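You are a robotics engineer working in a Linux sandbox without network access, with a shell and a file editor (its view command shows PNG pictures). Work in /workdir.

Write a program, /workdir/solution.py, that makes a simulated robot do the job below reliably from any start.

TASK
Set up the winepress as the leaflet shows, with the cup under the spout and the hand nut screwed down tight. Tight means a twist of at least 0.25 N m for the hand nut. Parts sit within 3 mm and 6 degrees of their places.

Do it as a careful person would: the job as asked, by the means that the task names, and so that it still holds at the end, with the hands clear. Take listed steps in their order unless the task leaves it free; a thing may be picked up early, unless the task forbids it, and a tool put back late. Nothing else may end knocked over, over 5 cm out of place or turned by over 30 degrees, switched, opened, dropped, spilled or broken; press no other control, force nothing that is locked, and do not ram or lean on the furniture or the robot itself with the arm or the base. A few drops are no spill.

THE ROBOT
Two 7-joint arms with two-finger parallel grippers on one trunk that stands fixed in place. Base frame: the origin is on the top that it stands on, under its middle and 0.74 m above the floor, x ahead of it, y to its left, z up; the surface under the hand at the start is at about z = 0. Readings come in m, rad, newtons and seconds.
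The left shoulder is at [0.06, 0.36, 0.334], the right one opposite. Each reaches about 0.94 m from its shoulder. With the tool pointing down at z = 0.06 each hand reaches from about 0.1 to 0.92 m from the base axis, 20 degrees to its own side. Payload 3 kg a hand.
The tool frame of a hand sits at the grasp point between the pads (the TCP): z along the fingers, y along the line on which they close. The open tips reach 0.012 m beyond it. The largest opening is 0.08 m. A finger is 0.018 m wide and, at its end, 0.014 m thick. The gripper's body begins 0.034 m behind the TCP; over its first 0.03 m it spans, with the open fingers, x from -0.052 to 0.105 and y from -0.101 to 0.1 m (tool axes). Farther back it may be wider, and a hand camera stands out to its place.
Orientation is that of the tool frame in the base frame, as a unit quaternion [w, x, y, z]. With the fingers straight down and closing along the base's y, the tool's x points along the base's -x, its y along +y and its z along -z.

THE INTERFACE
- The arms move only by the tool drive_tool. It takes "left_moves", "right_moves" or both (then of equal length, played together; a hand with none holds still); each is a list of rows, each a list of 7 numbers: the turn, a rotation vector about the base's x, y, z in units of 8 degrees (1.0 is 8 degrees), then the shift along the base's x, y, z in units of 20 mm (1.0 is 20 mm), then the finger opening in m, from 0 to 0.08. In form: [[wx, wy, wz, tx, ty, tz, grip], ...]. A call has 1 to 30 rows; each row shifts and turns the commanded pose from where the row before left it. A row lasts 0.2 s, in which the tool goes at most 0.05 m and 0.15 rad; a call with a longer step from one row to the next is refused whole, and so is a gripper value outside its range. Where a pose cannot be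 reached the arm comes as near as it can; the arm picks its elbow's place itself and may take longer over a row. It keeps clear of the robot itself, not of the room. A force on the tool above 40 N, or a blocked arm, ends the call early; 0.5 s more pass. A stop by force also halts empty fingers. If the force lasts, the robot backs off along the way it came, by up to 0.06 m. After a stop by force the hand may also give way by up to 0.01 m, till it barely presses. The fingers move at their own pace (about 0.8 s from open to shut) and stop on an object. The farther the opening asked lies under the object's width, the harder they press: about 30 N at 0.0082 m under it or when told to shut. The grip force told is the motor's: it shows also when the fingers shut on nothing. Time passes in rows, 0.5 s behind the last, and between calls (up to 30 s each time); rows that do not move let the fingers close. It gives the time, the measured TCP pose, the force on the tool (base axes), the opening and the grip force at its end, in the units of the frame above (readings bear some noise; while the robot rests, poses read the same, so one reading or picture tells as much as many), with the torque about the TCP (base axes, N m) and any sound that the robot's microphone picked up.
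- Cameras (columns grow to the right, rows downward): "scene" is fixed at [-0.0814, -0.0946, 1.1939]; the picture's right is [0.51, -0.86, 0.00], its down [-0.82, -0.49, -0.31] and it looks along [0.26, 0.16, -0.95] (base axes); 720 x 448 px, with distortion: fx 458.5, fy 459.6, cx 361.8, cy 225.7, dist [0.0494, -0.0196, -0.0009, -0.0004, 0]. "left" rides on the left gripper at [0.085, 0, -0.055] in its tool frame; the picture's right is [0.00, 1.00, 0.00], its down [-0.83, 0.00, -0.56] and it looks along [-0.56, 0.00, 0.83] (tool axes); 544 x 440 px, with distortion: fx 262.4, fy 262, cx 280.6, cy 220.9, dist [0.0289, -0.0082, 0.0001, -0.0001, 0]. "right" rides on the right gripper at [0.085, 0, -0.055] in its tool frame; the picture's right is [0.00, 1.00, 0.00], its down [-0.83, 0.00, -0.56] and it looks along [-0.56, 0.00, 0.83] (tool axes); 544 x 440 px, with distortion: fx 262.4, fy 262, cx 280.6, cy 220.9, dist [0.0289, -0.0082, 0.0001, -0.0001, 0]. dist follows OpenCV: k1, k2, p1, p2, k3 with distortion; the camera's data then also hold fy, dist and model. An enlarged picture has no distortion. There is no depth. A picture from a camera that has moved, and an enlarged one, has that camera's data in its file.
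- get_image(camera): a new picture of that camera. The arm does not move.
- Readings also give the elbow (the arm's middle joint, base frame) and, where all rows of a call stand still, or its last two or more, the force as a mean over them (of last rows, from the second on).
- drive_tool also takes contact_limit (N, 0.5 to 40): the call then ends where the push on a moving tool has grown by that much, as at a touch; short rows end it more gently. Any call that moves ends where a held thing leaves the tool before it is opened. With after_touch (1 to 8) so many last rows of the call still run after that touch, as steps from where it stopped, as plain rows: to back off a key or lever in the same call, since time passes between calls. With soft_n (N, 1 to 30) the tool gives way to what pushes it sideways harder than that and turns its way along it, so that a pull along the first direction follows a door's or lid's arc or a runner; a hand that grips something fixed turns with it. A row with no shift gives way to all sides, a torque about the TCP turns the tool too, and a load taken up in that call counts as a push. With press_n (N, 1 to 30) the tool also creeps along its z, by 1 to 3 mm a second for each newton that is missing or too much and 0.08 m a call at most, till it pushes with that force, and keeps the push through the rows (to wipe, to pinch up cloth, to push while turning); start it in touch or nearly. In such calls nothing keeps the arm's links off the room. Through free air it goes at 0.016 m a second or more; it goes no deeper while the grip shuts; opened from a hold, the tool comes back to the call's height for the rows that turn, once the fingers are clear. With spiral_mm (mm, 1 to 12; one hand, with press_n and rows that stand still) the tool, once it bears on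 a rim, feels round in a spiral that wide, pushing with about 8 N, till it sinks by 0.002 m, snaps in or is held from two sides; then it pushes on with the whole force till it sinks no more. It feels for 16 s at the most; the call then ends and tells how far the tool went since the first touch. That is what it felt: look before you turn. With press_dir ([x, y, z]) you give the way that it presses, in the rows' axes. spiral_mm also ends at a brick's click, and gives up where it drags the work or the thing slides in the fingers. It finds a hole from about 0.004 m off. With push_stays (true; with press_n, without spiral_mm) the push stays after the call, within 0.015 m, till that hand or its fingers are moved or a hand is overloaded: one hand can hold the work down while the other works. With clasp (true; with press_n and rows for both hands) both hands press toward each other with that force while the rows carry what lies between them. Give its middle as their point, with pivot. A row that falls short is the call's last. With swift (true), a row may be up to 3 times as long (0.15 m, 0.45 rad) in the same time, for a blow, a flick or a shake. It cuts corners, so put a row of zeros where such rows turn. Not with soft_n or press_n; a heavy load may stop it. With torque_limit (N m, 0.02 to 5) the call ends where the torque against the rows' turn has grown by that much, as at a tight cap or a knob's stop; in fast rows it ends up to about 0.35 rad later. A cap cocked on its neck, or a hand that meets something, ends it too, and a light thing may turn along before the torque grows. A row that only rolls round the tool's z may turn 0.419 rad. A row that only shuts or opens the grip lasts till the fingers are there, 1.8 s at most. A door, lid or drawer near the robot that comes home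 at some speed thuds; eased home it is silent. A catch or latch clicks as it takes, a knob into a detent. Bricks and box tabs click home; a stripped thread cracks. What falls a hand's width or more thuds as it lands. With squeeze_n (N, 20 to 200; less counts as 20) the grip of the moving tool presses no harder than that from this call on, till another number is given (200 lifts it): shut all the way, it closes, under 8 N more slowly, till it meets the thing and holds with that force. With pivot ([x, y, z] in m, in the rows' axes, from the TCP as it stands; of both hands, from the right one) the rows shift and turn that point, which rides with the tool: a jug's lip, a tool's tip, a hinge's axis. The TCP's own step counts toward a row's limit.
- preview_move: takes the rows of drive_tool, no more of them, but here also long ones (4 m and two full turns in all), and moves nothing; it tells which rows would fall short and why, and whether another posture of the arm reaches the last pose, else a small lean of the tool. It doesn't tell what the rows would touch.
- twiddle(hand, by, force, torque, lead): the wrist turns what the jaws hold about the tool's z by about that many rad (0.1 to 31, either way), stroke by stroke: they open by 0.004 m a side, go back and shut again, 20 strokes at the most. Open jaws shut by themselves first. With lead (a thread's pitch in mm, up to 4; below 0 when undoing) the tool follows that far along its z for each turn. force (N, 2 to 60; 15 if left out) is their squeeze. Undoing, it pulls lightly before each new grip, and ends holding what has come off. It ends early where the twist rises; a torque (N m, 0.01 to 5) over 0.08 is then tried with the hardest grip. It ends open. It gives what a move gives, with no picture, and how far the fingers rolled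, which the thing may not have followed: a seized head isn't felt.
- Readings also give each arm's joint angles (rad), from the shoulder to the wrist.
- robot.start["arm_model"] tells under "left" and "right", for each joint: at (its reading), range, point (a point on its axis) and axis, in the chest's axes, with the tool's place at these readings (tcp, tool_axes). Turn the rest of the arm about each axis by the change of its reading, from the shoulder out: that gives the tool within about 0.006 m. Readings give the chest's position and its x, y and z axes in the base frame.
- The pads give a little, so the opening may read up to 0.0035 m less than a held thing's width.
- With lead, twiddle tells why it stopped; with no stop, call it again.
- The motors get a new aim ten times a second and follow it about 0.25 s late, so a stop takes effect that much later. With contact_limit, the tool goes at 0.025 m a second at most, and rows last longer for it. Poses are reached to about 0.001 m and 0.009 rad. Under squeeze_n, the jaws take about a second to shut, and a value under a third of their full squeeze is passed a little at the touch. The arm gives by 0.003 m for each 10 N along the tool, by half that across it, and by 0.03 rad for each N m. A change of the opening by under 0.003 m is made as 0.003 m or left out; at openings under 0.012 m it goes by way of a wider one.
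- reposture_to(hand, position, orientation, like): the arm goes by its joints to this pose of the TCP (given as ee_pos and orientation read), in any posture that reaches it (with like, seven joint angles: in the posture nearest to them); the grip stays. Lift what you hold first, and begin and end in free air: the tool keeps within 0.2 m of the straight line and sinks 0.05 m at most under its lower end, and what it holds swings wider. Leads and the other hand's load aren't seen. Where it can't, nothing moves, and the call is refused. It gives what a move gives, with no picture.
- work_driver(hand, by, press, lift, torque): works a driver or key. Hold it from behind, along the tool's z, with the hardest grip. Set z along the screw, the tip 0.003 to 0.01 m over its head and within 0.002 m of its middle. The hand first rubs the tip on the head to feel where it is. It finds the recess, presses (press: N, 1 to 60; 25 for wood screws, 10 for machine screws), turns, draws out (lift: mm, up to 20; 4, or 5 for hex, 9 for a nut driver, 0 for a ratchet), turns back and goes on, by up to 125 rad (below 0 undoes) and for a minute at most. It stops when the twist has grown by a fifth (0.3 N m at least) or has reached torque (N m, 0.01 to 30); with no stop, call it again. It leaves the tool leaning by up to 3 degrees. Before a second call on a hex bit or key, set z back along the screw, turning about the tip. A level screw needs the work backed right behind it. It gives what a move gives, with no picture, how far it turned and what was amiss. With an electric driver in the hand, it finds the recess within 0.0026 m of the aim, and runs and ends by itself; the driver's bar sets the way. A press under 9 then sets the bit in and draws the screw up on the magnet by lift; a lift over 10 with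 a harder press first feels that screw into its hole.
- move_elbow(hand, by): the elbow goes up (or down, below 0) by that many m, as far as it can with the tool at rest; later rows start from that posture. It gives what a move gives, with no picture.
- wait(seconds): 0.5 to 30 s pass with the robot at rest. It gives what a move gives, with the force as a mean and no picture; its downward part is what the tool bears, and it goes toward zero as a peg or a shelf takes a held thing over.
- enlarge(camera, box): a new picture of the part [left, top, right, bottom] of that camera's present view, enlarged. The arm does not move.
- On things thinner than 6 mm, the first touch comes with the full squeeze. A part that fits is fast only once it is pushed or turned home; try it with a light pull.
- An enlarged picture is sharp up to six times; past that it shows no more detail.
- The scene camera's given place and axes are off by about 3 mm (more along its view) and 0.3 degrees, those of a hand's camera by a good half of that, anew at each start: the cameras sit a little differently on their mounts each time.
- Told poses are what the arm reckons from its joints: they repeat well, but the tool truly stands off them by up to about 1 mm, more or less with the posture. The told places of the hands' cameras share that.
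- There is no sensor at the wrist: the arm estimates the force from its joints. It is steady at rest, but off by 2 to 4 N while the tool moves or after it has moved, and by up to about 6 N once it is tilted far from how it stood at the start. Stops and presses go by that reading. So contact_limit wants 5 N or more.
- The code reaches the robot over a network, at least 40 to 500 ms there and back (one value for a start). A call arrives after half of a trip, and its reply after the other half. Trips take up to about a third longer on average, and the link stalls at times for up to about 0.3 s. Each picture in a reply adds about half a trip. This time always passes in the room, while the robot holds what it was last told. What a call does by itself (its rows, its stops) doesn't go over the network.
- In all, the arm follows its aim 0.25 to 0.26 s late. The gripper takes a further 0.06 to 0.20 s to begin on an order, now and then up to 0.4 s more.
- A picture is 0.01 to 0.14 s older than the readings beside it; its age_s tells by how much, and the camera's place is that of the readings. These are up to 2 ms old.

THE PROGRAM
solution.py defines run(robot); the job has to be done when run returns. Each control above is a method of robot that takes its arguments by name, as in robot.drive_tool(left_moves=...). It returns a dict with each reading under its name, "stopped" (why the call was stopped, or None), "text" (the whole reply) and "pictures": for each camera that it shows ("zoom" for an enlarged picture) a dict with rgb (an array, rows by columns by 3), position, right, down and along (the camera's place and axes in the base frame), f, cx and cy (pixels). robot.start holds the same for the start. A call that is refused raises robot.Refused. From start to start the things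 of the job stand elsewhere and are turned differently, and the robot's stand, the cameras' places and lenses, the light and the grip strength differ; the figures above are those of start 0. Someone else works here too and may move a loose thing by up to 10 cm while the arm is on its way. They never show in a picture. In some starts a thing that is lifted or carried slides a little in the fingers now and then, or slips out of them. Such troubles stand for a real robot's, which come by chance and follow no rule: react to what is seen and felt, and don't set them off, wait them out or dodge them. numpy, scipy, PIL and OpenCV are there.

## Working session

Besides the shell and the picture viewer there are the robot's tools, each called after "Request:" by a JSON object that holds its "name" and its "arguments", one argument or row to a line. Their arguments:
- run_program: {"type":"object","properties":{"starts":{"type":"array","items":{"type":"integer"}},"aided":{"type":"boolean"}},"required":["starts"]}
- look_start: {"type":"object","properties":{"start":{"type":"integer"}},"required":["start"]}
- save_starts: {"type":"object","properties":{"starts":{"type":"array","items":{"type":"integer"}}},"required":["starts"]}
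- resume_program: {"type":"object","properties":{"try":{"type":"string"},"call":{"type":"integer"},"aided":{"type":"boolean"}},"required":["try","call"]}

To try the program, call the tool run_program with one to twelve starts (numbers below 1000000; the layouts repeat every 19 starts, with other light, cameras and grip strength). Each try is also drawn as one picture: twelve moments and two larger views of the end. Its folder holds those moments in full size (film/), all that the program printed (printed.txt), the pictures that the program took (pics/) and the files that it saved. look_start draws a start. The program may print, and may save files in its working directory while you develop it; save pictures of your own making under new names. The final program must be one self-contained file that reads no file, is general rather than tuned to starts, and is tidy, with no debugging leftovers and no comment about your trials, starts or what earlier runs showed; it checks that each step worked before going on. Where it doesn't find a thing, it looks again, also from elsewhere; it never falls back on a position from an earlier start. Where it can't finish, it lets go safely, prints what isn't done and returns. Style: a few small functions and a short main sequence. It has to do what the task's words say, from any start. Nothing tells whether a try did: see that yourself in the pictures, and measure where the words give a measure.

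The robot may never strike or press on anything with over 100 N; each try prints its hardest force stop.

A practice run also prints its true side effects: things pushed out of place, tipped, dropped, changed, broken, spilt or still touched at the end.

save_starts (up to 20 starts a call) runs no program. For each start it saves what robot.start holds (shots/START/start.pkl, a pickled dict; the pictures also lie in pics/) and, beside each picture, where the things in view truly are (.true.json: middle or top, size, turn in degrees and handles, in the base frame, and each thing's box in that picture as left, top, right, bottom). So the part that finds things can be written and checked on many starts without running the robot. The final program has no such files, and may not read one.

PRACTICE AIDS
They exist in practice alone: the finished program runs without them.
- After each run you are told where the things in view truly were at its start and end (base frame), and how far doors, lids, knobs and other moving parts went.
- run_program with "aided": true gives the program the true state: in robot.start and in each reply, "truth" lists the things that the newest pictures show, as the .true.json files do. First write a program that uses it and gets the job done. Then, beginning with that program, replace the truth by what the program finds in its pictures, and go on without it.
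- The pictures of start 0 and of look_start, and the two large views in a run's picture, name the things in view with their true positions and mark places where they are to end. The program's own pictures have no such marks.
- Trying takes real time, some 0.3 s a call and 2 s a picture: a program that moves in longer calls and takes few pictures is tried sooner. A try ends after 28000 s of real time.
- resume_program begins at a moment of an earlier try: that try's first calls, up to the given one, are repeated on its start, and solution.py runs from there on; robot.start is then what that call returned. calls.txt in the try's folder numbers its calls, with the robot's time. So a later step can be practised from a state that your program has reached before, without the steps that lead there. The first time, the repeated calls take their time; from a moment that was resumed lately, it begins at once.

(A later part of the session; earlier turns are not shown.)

View /workdir/my/m.png

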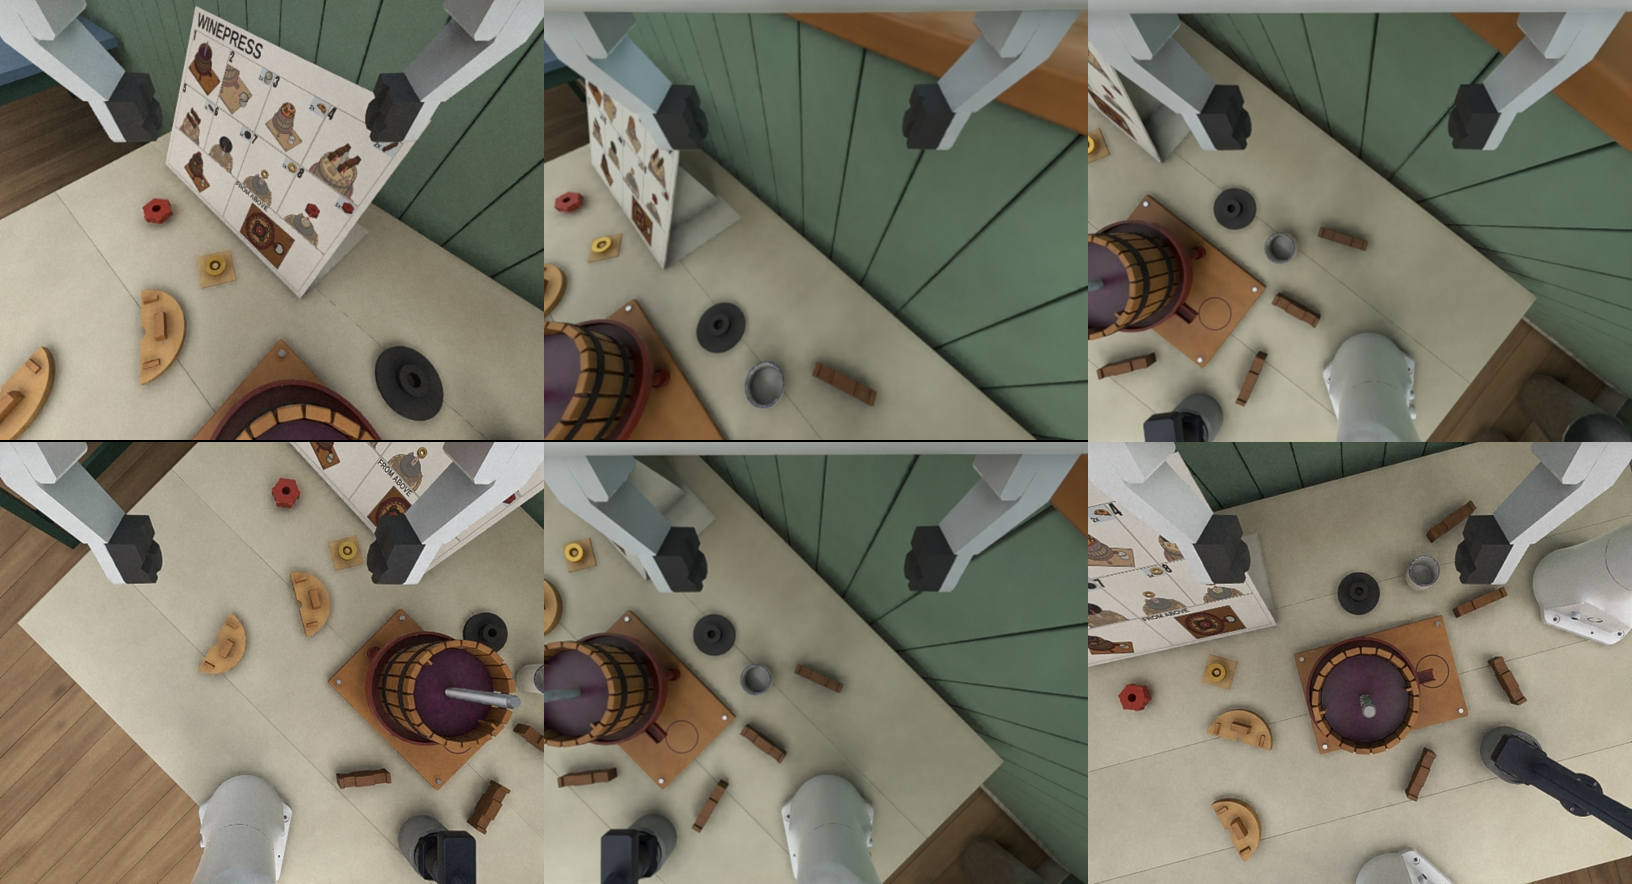

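View /workdir/my/m2.png

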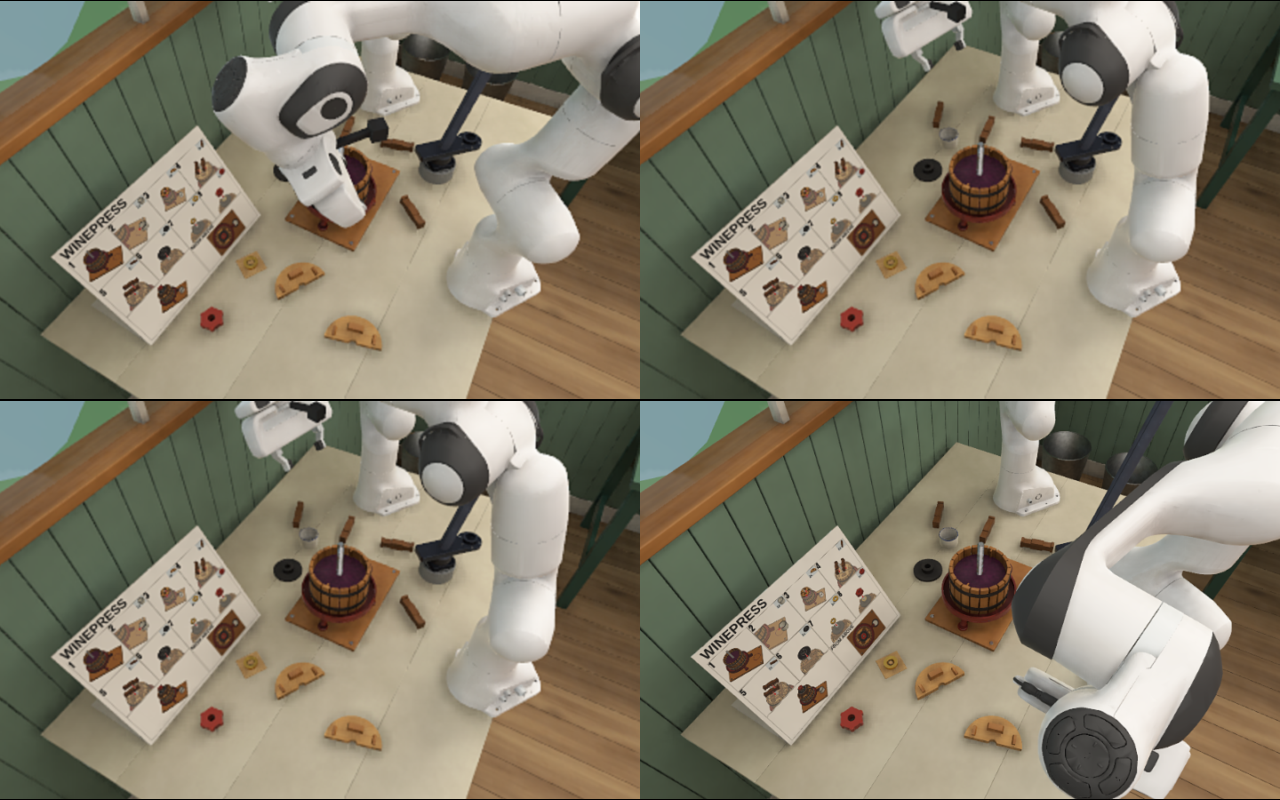

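```bash
cd /workdir; ls; ls dev runs my | head -120; cat dev/base.py; cat dev/kin.py
```

```text
dev
my
pics
runs
shots
solution.py
start0
dev:
base.py
e1.py
e2.py
e3.py
e4.py
e5.py
e6.py
e7.py
e8.py
kin.py
meas.py
mont.py

my:
m.png
m2.png
scenes0.png
scenes1.png
scenes2.png

runs:
002_start14
003_start0
004_start0
005_start0
006_start0
007_start0
008_start0
009_start0
010_start0
010_start1
010_start2
010_start3
010_start4
010_start5
010_start6
010_start7
010_start8
010_start9
import numpy as np, cv2, pickle
from scipy.spatial.transform import Rotation as Rot
DOWN = np.diag([-1.0, 1.0, -1.0])
def Rz(a): return Rot.from_rotvec([0,0,a]).as_matrix()
def Ry(a): return Rot.from_rotvec([0,a,0]).as_matrix()
def Rx(a): return Rot.from_rotvec([a,0,0]).as_matrix()
class Bot:
    def __init__(s, robot):
        s.r = robot; s.last = dict(robot.start); s.grip = {'left':0.08,'right':0.08}; s.n=0
    def upd(s, r):
        s.last.update(r); return r
    def pose(s, h):
        q = s.last[h+'_orientation']
        return np.array(s.last[h+'_ee_pos']), Rot.from_quat([q[1],q[2],q[3],q[0]]).as_matrix()
    def rows(s, h, p, R=None, step=0.04, astep=0.13):
        p0,R0 = s.pose(h)
        if R is None: R=R0
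        w = Rot.from_matrix(R@R0.T).as_rotvec(); d = np.array(p)-p0
        n = int(max(1,np.ceil(np.linalg.norm(d)/step), np.ceil(np.linalg.norm(w)/astep)))
        return [[*(w/n/np.radians(8)), *(d/n/0.02), s.grip[h]] for _ in range(n)]
    def go(s, h, p, R=None, step=0.04, astep=0.13, **kw):
        rows = [[float(x) for x in r] for r in s.rows(h,p,R,step,astep)]
        for i in range(0,len(rows),30):
            r = s.upd(s.r.drive_tool(**{h+'_moves':rows[i:i+30]}, **kw))
            if r['stopped']: print('STOP', r['stopped']); break
        p1,R1 = s.pose(h)
        print('go',h,np.round(p,4),'err',np.round((p1-p)*1000,1), 'pics', list(r.get('pictures',{})), 't', r['t'])
        return r
    def zoom(s, cam, box):
        r = s.r.enlarge(camera=cam, box=[int(b) for b in box]); return r['pictures']['zoom']
    def img(s, cam):
        r = s.r.get_image(camera=cam); return r['pictures'][cam]
CAM_P = np.array([0.085,0,-0.055])
CAM_R = np.array([[0,1,0],[-0.8274,0,-0.5616],[-0.5616,0,0.8274]]).T
def look_pose(target, dist, tilt, az):
    """camera looks at target; tilt from vertical, toward azimuth az"""
    R = Rz(az)@Ry(0.5963-tilt)@DOWN
    along = R@CAM_R[:,2]
    c = np.array(target)-dist*along
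    return c-R@CAM_P, R
def proj(pic, P):
    d = np.atleast_2d(P)-pic['position']
    z = d@pic['along']
    return np.stack([pic['cx']+pic['f']*(d@pic['right'])/z, pic['cy']+pic.get('fy',pic['f'])*(d@pic['down'])/z],-1)
def zoom_at(b,h,target,half):
    p,R = b.pose(h)
    c = p+R@CAM_P; A = R@CAM_R
    v = A.T@(np.array(target)-c)
    u = np.array([280.6,220.9])+262*v[:2]/v[2]; s = 262*half/v[2]
    return b.zoom(h,[u[0]-s*1.236,u[1]-s,u[0]+s*1.236,u[1]+s])
def yawlean(R):
    y=R[:,1]; psi=np.arctan2(-y[0],y[1]); z=Rz(-psi)@R[:,2]
    return psi, np.arctan2(-z[0],-z[2])
def RR(psi,th=0): return Rz(psi)@Ry(th)@DOWN
def goy(b,h,p,psi,th=0,**kw):
    """move with unwrapped yaw"""
    p0,R0=b.pose(h); y0,t0=yawlean(R0)
    prev=b.__dict__.setdefault('psi',{'left':0,'right':0})[h]
    y0=prev+(y0-prev+np.pi)%(2*np.pi)-np.pi
    n=int(max(1,np.ceil(np.linalg.norm(p-p0)/0.04),np.ceil(np.hypot(psi-y0,th-t0)/0.13)))
    rows=[];Rp=R0
    for i in range(1,n+1):
        R=RR(y0+(psi-y0)*i/n,t0+(th-t0)*i/n)
        rows.append([float(x) for x in [*(Rot.from_matrix(R@Rp.T).as_rotvec()/np.radians(8)),*((p-p0)/n/0.02),b.grip[h]]]);Rp=R
    for i in range(0,len(rows),30):
        r=b.upd(b.r.drive_tool(**{h+'_moves':rows[i:i+30]},**kw))
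        if r['stopped']: print('STOP',r['stopped']);break
    b.psi[h]=psi
    p1,R1=b.pose(h)
    print('goy',h,np.round(p,4),np.round(np.degrees([psi,th])),'err',np.round((p1-p)*1000,1),round(np.degrees(Rot.from_matrix(R1@RR(psi,th).T).magnitude()),1),'F',r[h+'_contact_force'],'q',r[h+'_joint angles'],'t',r['t'])
    return r
def grip(b,h,w,**kw):
    b.grip[h]=w
    r=b.upd(b.r.drive_tool(**{h+'_moves':[[0,0,0,0,0,0,w]]},**kw))
    print('grip',w,r[h+'_grip_width'],r[h+'_finger_force'],r['stopped'],r['t'])
    return r
def truth(b,name=None):
    r=b.r.get_image(camera='scene')
    t=r['truth']; t=t['things'] if isinstance(t,dict) and 'things' in t else t
    return t
def turn_about(axis, angle):
    k = np.array([[0, -axis[2], axis[1]], [axis[2], 0, -axis[0]], [-axis[1], axis[0], 0]])
    a = np.asarray(angle)[..., None, None]
    return np.eye(3) + np.sin(a) * k + (1 - np.cos(a)) * (k @ k)
class Chain:
    def __init__(self, start, side):
        m = start['arm_model'][side]
        self.at, self.limits = np.array(m['at']), np.array(m['range'])
        self.axes = np.array(m['axis']); self.axes /= np.linalg.norm(self.axes, axis=1)[:, None]
        chest = np.array(start['chest position'])
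        self.points = np.array(m['point']) + chest
        self.tcp = np.array(m['tcp']) + chest
        self.tool = np.array(m['tool_axes']).T
    def fk(self, q):
        q = np.atleast_2d(q); n = len(q)
        R = np.broadcast_to(np.eye(3), (n, 3, 3)); t = np.zeros((n, 3)); P = []; A = []
        for j in range(7):
            P.append(R @ self.points[j] + t); A.append(R @ self.axes[j])
            R = R @ turn_about(self.axes[j], q[:, j] - self.at[j])
            t = P[-1] - R @ self.points[j]
        return R @ self.tcp + t, R @ self.tool, np.stack(P, 1), np.stack(A, 1)
    def ik(self, q, p, Rg, iters=60, rest=None, gain=0.0):
        q = np.atleast_2d(q).copy()
        for i in range(iters):
            tcp, R, P, A = self.fk(q)
            e = np.concatenate([p - tcp, Rot.from_matrix(Rg @ R.transpose(0, 2, 1)).as_rotvec()], 1)
            J = np.concatenate([np.cross(A, tcp[:, None] - P), A], 2).transpose(0, 2, 1)
            Ji = J.transpose(0, 2, 1) @ np.linalg.inv(J @ J.transpose(0, 2, 1) + 1e-4 * np.eye(6))
            dq = (Ji @ e[..., None])[..., 0]
            if rest is not None and i < iters - 5:
                dq += gain * ((np.eye(7) - Ji @ J) @ (rest - q)[..., None])[..., 0]
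            q = np.clip(q + dq * np.minimum(1, 0.3 / (np.abs(dq).max(1, keepdims=True) + 1e-9)), *self.limits.T)
        return q, np.abs(e).max(1)
```

```bash
cd /workdir; cat dev/e8.py; cat dev/mont.py; cat dev/meas.py; cat shots/0/*.true.json 2>/dev/null | head -c 3000; ls shots/0 shots/0/pics
```

```text
def run(robot):
    b = Bot(robot); out={'start':robot.start}
    D=np.radians; A=np.array
    ch={s:Chain(robot.start,s) for s in ('left','right')}
    rest=A([0,-0.3,0,2.3,0,1.2,0])
    def jump(h,p,R):
        q,e=ch[h].ik(rest,p,R,rest=rest,gain=0.2)
        x,y,z,w=Rot.from_matrix(R).as_quat()
        t0=b.last['t']
        try:
            r=b.upd(robot.reposture_to(hand=h,position=[float(v) for v in p],orientation=[w,x,y,z],like=[float(v) for v in q[0]]))
        except robot.Refused as ex:
            print('refused',ex); return
        print(h,'jump',np.round(b.pose(h)[0]-p,4),np.round(r[h+'_joint angles']-q[0],3),r['t']-t0,r['stopped'])
    def shot(n,h,box=(0,0,544,440)):
        r=robot.enlarge(camera=h,box=[int(v) for v in box]); b.upd(r)
        out[n]=r['pictures']['zoom']; out[n]['tool']=b.pose(h); out[n]['truth']=r['truth']; out[n]['grip']=b.last[h+'_grip_width']
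        return r['truth']
    def zoom(n,h,target,half):
        p,R = b.pose(h); c = p+R@CAM_P; Ax = R@CAM_R
        v = Ax.T@(np.array(target)-c)
        u = np.array([280.6,220.9])+262*v[:2]/v[2]; s = 262*half/v[2]
        try: shot(n,h,[u[0]-s*1.236,u[1]-s,u[0]+s*1.236,u[1]+s])
        except robot.Refused as ex: print('refused',ex)
    order=['left','right'] if b.pose('left')[0][1]+b.pose('right')[0][1]<0 else ['right','left']
    for h in order:
        sg=1 if h=='left' else -1
        jump(h,*look_pose([0.36,0.32*sg,0],0.55,0,0))
    seen=set()
    for h in order:
        T=shot('wide1_'+h,h)
        out['raw1_'+h]=b.img(h)
        shot('fing_'+h,h,(110,250,450,400))
        for i,t in enumerate(T):
            key=(t['name'],tuple(t['centre']))
            if key in seen or t['name'] in('peg rest','leaflet') or (t['centre'][1]>0.03)!=(h=='left'): continue
            seen.add(key); zoom(f'z_{h}_{i}_{t["name"]}',h,t['centre'],0.085)
    jump('right',*look_pose([0.30,-0.55,0],0.55,0,D(-40))); shot('wide3_right','right')
    jump('left',*look_pose([0.36,0.0,0],0.55,0,D(-60))); shot('wide2_left','left')
    jump('left',*look_pose([0.30,0.55,0],0.55,0,D(40))); shot('wide3_left','left')
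    jump('right',*look_pose([0.36,0.0,0],0.55,0,D(60))); shot('wide2_right','right')
    pickle.dump(out,open('e8.pkl','wb'))
import sys
from PIL import Image
def mont(files,out,cols=3,rot=0,scale=1.0):
    ims=[Image.open(f).convert('RGB').rotate(rot) for f in files]
    ims=[im.resize((int(im.width*scale),int(im.height*scale)),Image.LANCZOS) for im in ims]
    w=max(i.width for i in ims);h=max(i.height for i in ims)
    rows=(len(ims)+cols-1)//cols
    W=Image.new('RGB',(w*cols,h*rows))
    for k,im in enumerate(ims): W.paste(im,((k%cols)*w,(k//cols)*h))
    W.save(out)
if __name__=='__main__':
    mont(sys.argv[5:],sys.argv[1],int(sys.argv[2]),int(sys.argv[3]),float(sys.argv[4]))
import pickle, numpy as np, cv2
np.set_printoptions(precision=4,suppress=True)
E=pickle.load(open('runs/004_start0/e2.pkl','rb')); E2=E
E3=pickle.load(open('runs/005_start0/e3.pkl','rb'))
def ray(p,u,v,rot=True):
    h,w=p['rgb'].shape[:2]
    if rot: u=w-1-u; v=h-1-v
    d=p['along']+p['right']*(u-p['cx'])/p['f']+p['down']*(v-p['cy'])/p['f']
    return p['position'],d/np.linalg.norm(d)
def tri(*obs):
    A=np.zeros((3,3));b=np.zeros(3)
    for p,u,v in obs:
        o,d=ray(p,u,v);M=np.eye(3)-np.outer(d,d);A+=M;b+=M@o
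    X=np.linalg.solve(A,b)
    res=[np.linalg.norm(np.cross(X-ray(*o)[0],ray(*o)[1])) for o in obs]
    return X,np.array(res)*1000
def onz(p,u,v,z):
    o,d=ray(p,u,v);return o+d*(z-o[2])/d[2]
def onplane(p,u,v,ax,val):
    o,d=ray(p,u,v);return o+d*(val-o[ax])/d[ax]
shots/0:
pics
start.pkl

shots/0/pics:
000_left.json
000_left.png
000_left.true.json
000_right.json
000_right.png
000_right.true.json
000_scene.json
000_scene.png
000_scene.true.json
```

```bash
cd /workdir; python3 dev/mont.py my/sc_a.png 3 0 0.8 shots/{0,1,2,3,4,5,6,7,8}/pics/000_scene.png; python3 dev/mont.py my/sc_b.png 3 0 0.8 shots/{9,10,11,12,13,14,15,16,17,18}/pics/000_scene.png; python3 - <<'E'
import json
t=json.load(open('shots/0/pics/000_scene.true.json'))
print(json.dumps(t)[:2500])
E
```

```text
{"time_s": 0.0, "things": [{"name": "half board", "centre": [0.229, 0.327, 0.015], "size": [0.133, 0.064, 0.03], "yaw": 161.0, "tilt": 0, "foot_top_z": [0.0, 0.03], "box": [263, 168, 305, 205]}, {"name": "notched block", "centre": [0.237, -0.387, 0.013], "size": [0.1, 0.02, 0.026], "yaw": 15.0, "tilt": 0, "foot_top_z": [0.0, 0.026], "box": [516, 302, 535, 343]}, {"name": "notched block", "centre": [0.174, -0.176, 0.013], "size": [0.1, 0.02, 0.026], "yaw": -133.0, "tilt": 0, "foot_top_z": [0.0, 0.026], "box": [429, 281, 450, 322]}, {"name": "half board", "centre": [0.395, 0.409, 0.015], "size": [0.133, 0.064, 0.03], "yaw": -84.0, "tilt": 0, "foot_top_z": [0.0, 0.03], "box": [271, 120, 315, 150]}, {"name": "notched block", "centre": [0.186, -0.008, 0.013], "size": [0.1, 0.02, 0.026], "yaw": -121.0, "tilt": 0, "foot_top_z": [0.0, 0.026], "box": [373, 245, 398, 283]}, {"name": "notched block", "centre": [0.313, -0.257, 0.013], "size": [0.1, 0.02, 0.026], "yaw": -47.0, "tilt": 0, "foot_top_z": [0.0, 0.026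], "box": [471, 263, 513, 280]}, {"name": "pressure plate", "centre": [0.501, 0.234, 0.011], "size": [0.086, 0.086, 0.021], "yaw": -69.0, "tilt": 0, "foot_top_z": [0.0, 0.021], "box": [353, 118, 383, 146]}, {"name": "thick washer", "centre": [0.505, 0.411, 0.012], "size": [0.036, 0.036, 0.007], "yaw": -87.0, "tilt": 0, "foot_top_z": [0.008, 0.015], "box": [311, 96, 323, 108]}, {"name": "enamel cup", "centre": [0.642, 0.068, 0.02], "size": [0.058, 0.058, 0.04], "yaw": 127.0, "tilt": 0, "foot_top_z": [0.0, 0.04], "box": [431, 106, 453, 130]}, {"name": "hand nut", "centre": [0.183, 0.176, 0.012], "size": [0.057, 0.051, 0.024], "yaw": -128.0, "tilt": 0, "foot_top_z": [0.0, 0.024], "box": [315, 220, 335, 241]}, {"name": "peg rest", "centre": [0.505, 0.411, 0.007], "size": [0.06, 0.06, 0.013], "yaw": -87.0, "tilt": 0, "foot_top_z": [0.0, 0.013], "box": [303, 92, 331, 116]}, {"name": "leaflet", "centre": [0.694, 0.404, 0.133], "size": [0.42, 0.193, 0.265], "yaw": -86.0, "tilt": 0, "foot_top_z": [0.0, 0.265], "box": [277, -1, 435, 111]}]}
```

View /workdir/my/sc_a.png

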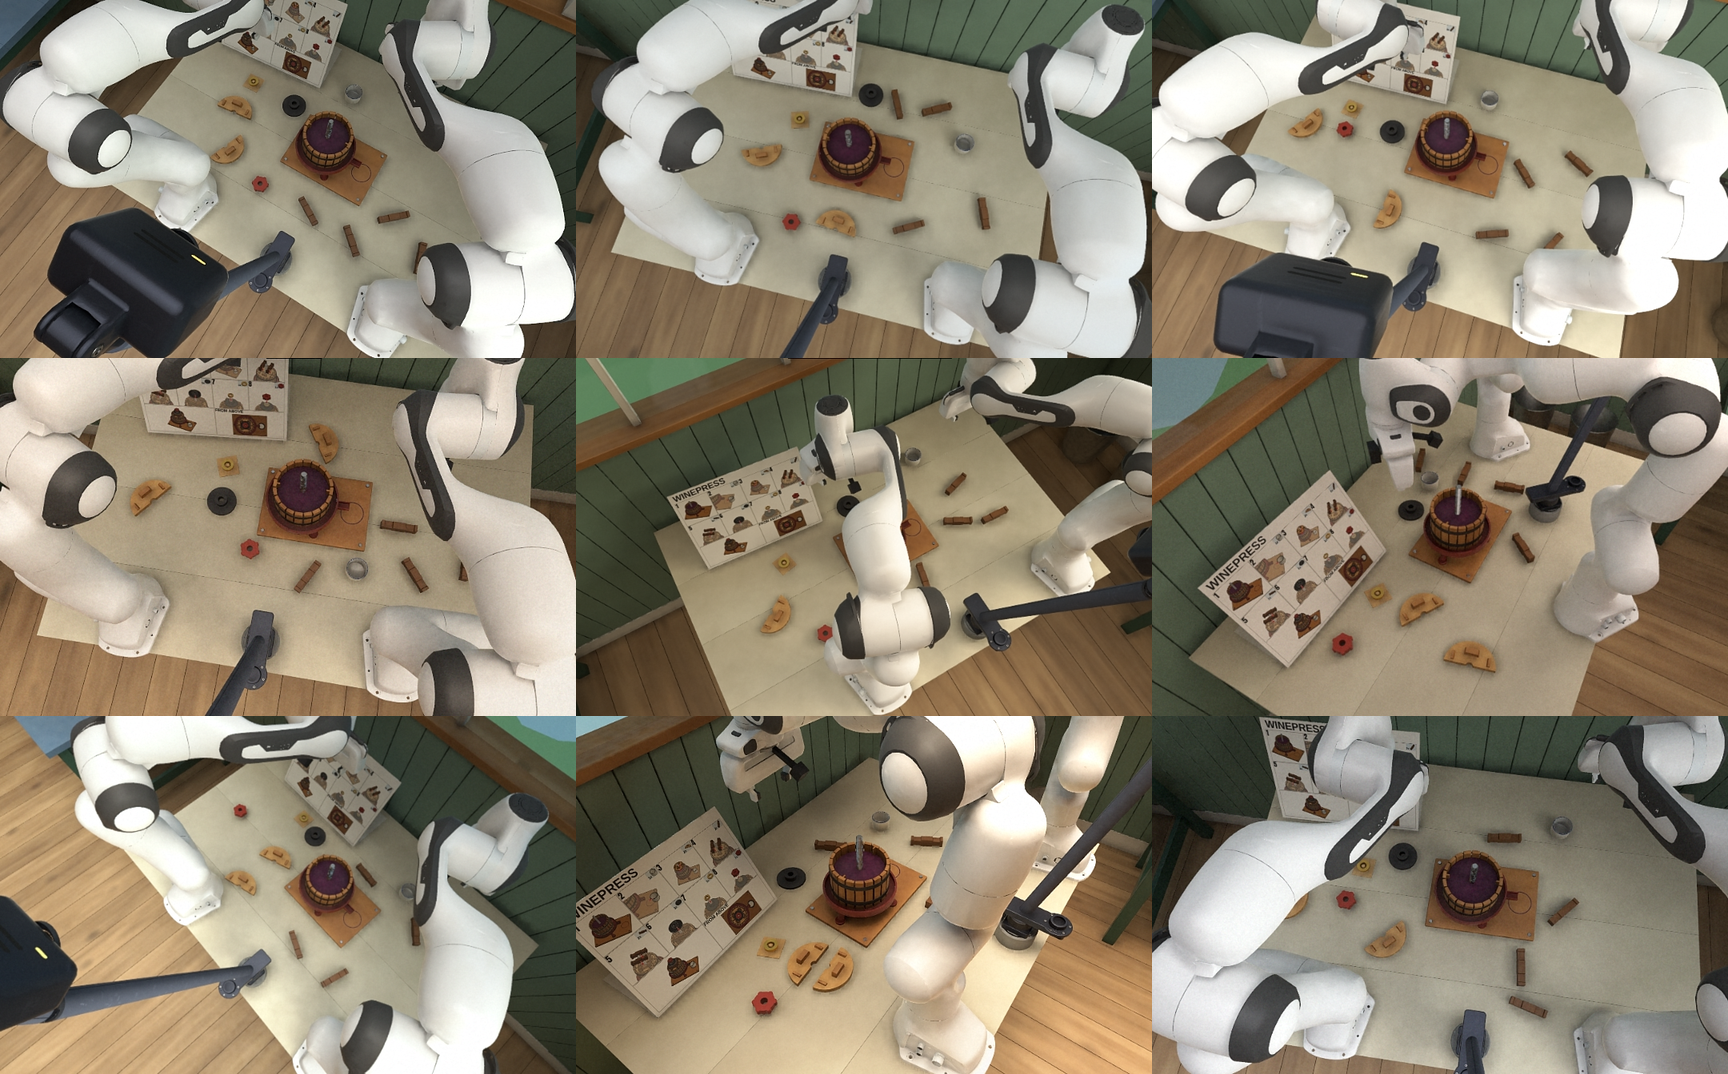

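View /workdir/my/sc_b.png

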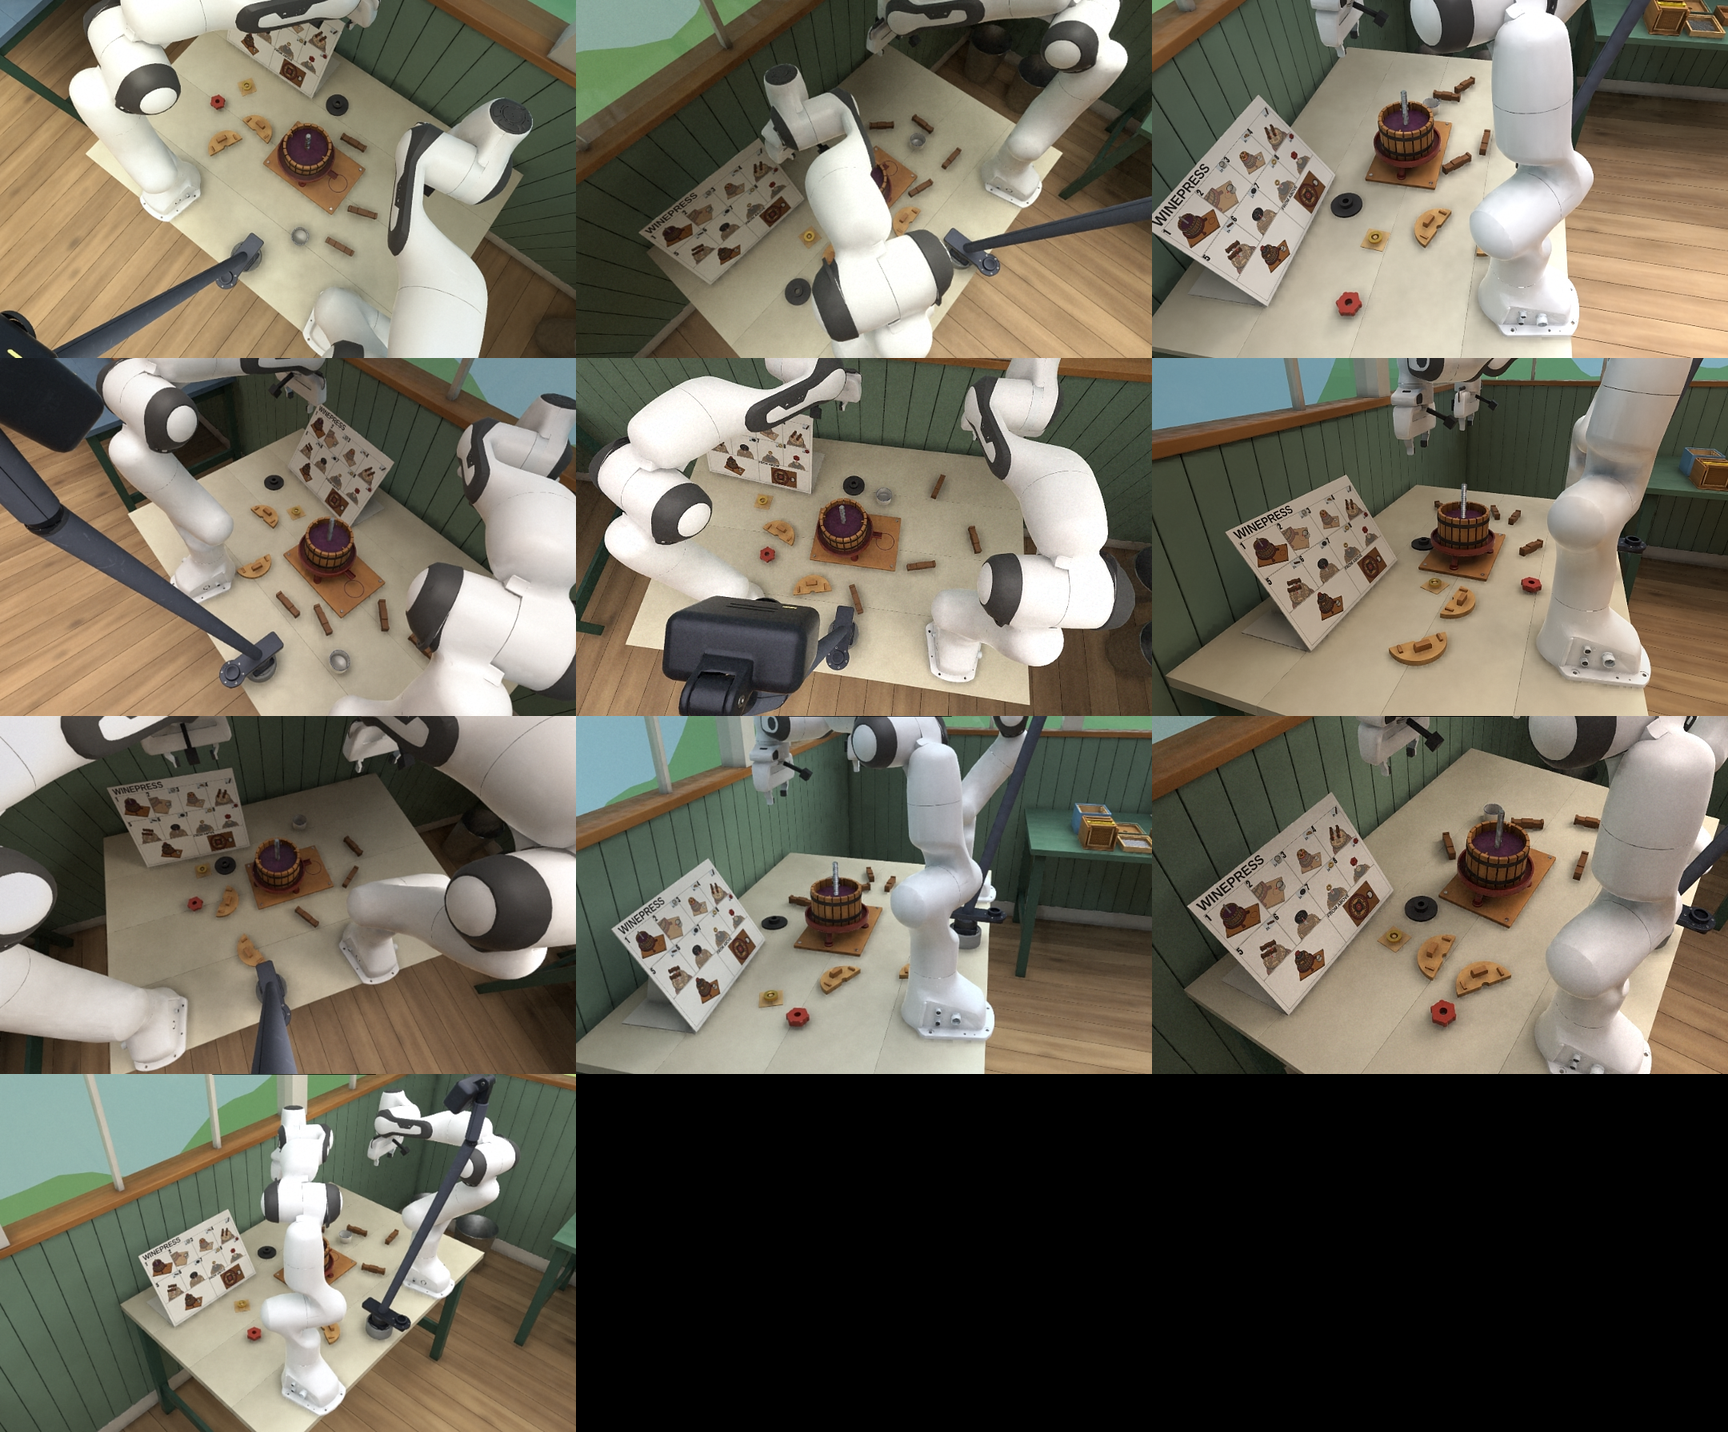

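```bash
cd /workdir; python3 - <<'E'
import json,pickle,numpy as np
np.set_printoptions(precision=3,suppress=True,linewidth=200)
for s in range(19):
    S=pickle.load(open(f'shots/{s}/start.pkl','rb'))
    T={}
    for c in ('scene','left','right'):
        for t in json.load(open(f'shots/{s}/pics/000_{c}.true.json'))['things']:
            T[(t['name'],tuple(t['centre']))]=t
    L=[t for t in T.values() if t['name']=='leaflet']
    print(s,'leaf',L[0]['centre'][:2] if L else None,L[0]['yaw'] if L else None,'L',np.array(S['left_ee_pos']),'R',np.array(S['right_ee_pos']),'chest',S['chest position'],np.array(S['left_orientation']),len(T))
print(S.keys())
E
python3 - <<'E'
import pickle,numpy as np,cv2
from PIL import Image
ims=[]
for s in (0,5,1,2):
    for c in ('left','right'):
        ims.append(np.array(Image.open(f'/workdir/shots/{s}/pics/000_{c}.png').convert('RGB')))
Image.fromarray(np.vstack([np.hstack(ims[:4]),np.hstack(ims[4:])])).resize((1632,660)).save('/workdir/my/h_a.png')
E
```

```text
0 leaf [0.694, 0.404] -86.0 L [0.445 0.372 0.379] R [ 0.506 -0.091  0.435] chest [-0.0001, 0.0001, 0.3342] [0. 0. 1. 0.] 12
1 leaf [0.696, 0.315] -88.0 L [0.666 0.151 0.36 ] R [ 0.539 -0.398  0.384] chest [0.0002, 0.0, 0.3338] [ 0.    -0.001  1.     0.   ] 12
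2 leaf [0.668, 0.317] -88.0 L [0.461 0.233 0.398] R [ 0.601 -0.292  0.425] chest [0.0001, 0.0, 0.334] [0. 0. 1. 0.] 12
3 leaf [0.67, 0.245] -85.0 L [0.634 0.122 0.367] R [ 0.456 -0.313  0.386] chest [0.0001, 0.0001, 0.3339] [0. 0. 1. 0.] 12
4 leaf None None L [0.485 0.228 0.421] R [ 0.505 -0.215  0.391] chest [0.0001, -0.0001, 0.3341] [0. 0. 1. 0.] 9
5 leaf [0.749, 0.083] -137.0 L [0.48  0.072 0.378] R [ 0.394 -0.284  0.454] chest [0.0001, 0.0, 0.3341] [0. 0. 1. 0.] 12
6 leaf [0.707, 0.319] -91.0 L [0.518 0.23  0.458] R [ 0.558 -0.195  0.387] chest [0.0001, 0.0001, 0.3339] [0.    0.001 1.    0.   ] 11
7 leaf [0.672, 0.493] -86.0 L [0.557 0.252 0.381] R [ 0.599 -0.163  0.415] chest [-0.0, -0.0, 0.334] [0. 0. 1. 0.] 11
8 leaf [0.672, 0.444] -88.0 L [0.479 0.27  0.389] R [ 0.57  -0.226  0.399] chest [-0.0001, -0.0, 0.334] [ 0.    -0.002  1.     0.001] 12
9 leaf [0.699, 0.388] -89.0 L [0.64  0.159 0.432] R [ 0.476 -0.271  0.39 ] chest [-0.0001, 0.0003, 0.3338] [0. 0. 1. 0.] 11
10 leaf [0.657, 0.411] -92.0 L [0.528 0.151 0.358] R [ 0.589 -0.307  0.353] chest [-0.0, 0.0001, 0.3341] [0.    0.001 1.    0.   ] 11
11 leaf None None L [ 0.53  -0.057  0.368] R [ 0.408 -0.457  0.446] chest [0.0002, -0.0001, 0.3341] [0. 0. 1. 0.] 10
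12 leaf [0.673, 0.406] -94.0 L [0.512 0.463 0.435] R [ 0.645 -0.131  0.396] chest [-0.0001, 0.0001, 0.334] [0. 0. 1. 0.] 11
13 leaf None None L [0.557 0.118 0.442] R [ 0.516 -0.351  0.43 ] chest [0.0, 0.0, 0.3341] [0.    0.001 1.    0.   ] 10
14 leaf [0.681, 0.346] -91.0 L [0.51  0.112 0.36 ] R [ 0.479 -0.266  0.361] chest [-0.0002, -0.0, 0.3339] [0. 0. 1. 0.] 12
15 leaf [0.695, 0.122] -94.0 L [0.545 0.01  0.457] R [ 0.397 -0.432  0.445] chest [-0.0001, 0.0, 0.334] [ 0.    -0.001  1.     0.   ] 10
16 leaf None None L [0.568 0.037 0.432] R [ 0.418 -0.338  0.457] chest [-0.0001, -0.0, 0.3339] [0. 0. 1. 0.] 10
17 leaf [0.693, 0.425] -86.0 L [0.605 0.156 0.365] R [ 0.488 -0.246  0.364] chest [0.0, -0.0, 0.3341] [0. 0. 1. 0.] 12
18 leaf None None L [ 0.483 -0.043  0.43 ] R [ 0.361 -0.461  0.404] chest [0.0, -0.0, 0.3339] [0. 0. 1. 0.] 10
dict_keys(['stopped', 'text', 't', 'left_ee_pos', 'left_orientation', 'left_contact_force', 'left_ft_torque', 'left_grip_width', 'left_finger_force', 'left_joint angles', 'left_elbow', 'right_ee_pos', 'right_orientation', 'right_contact_force', 'right_ft_torque', 'right_grip_width', 'right_finger_force', 'right_joint angles', 'right_elbow', 'chest position', 'chest axes', 'pictures', 'arm_model'])
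```

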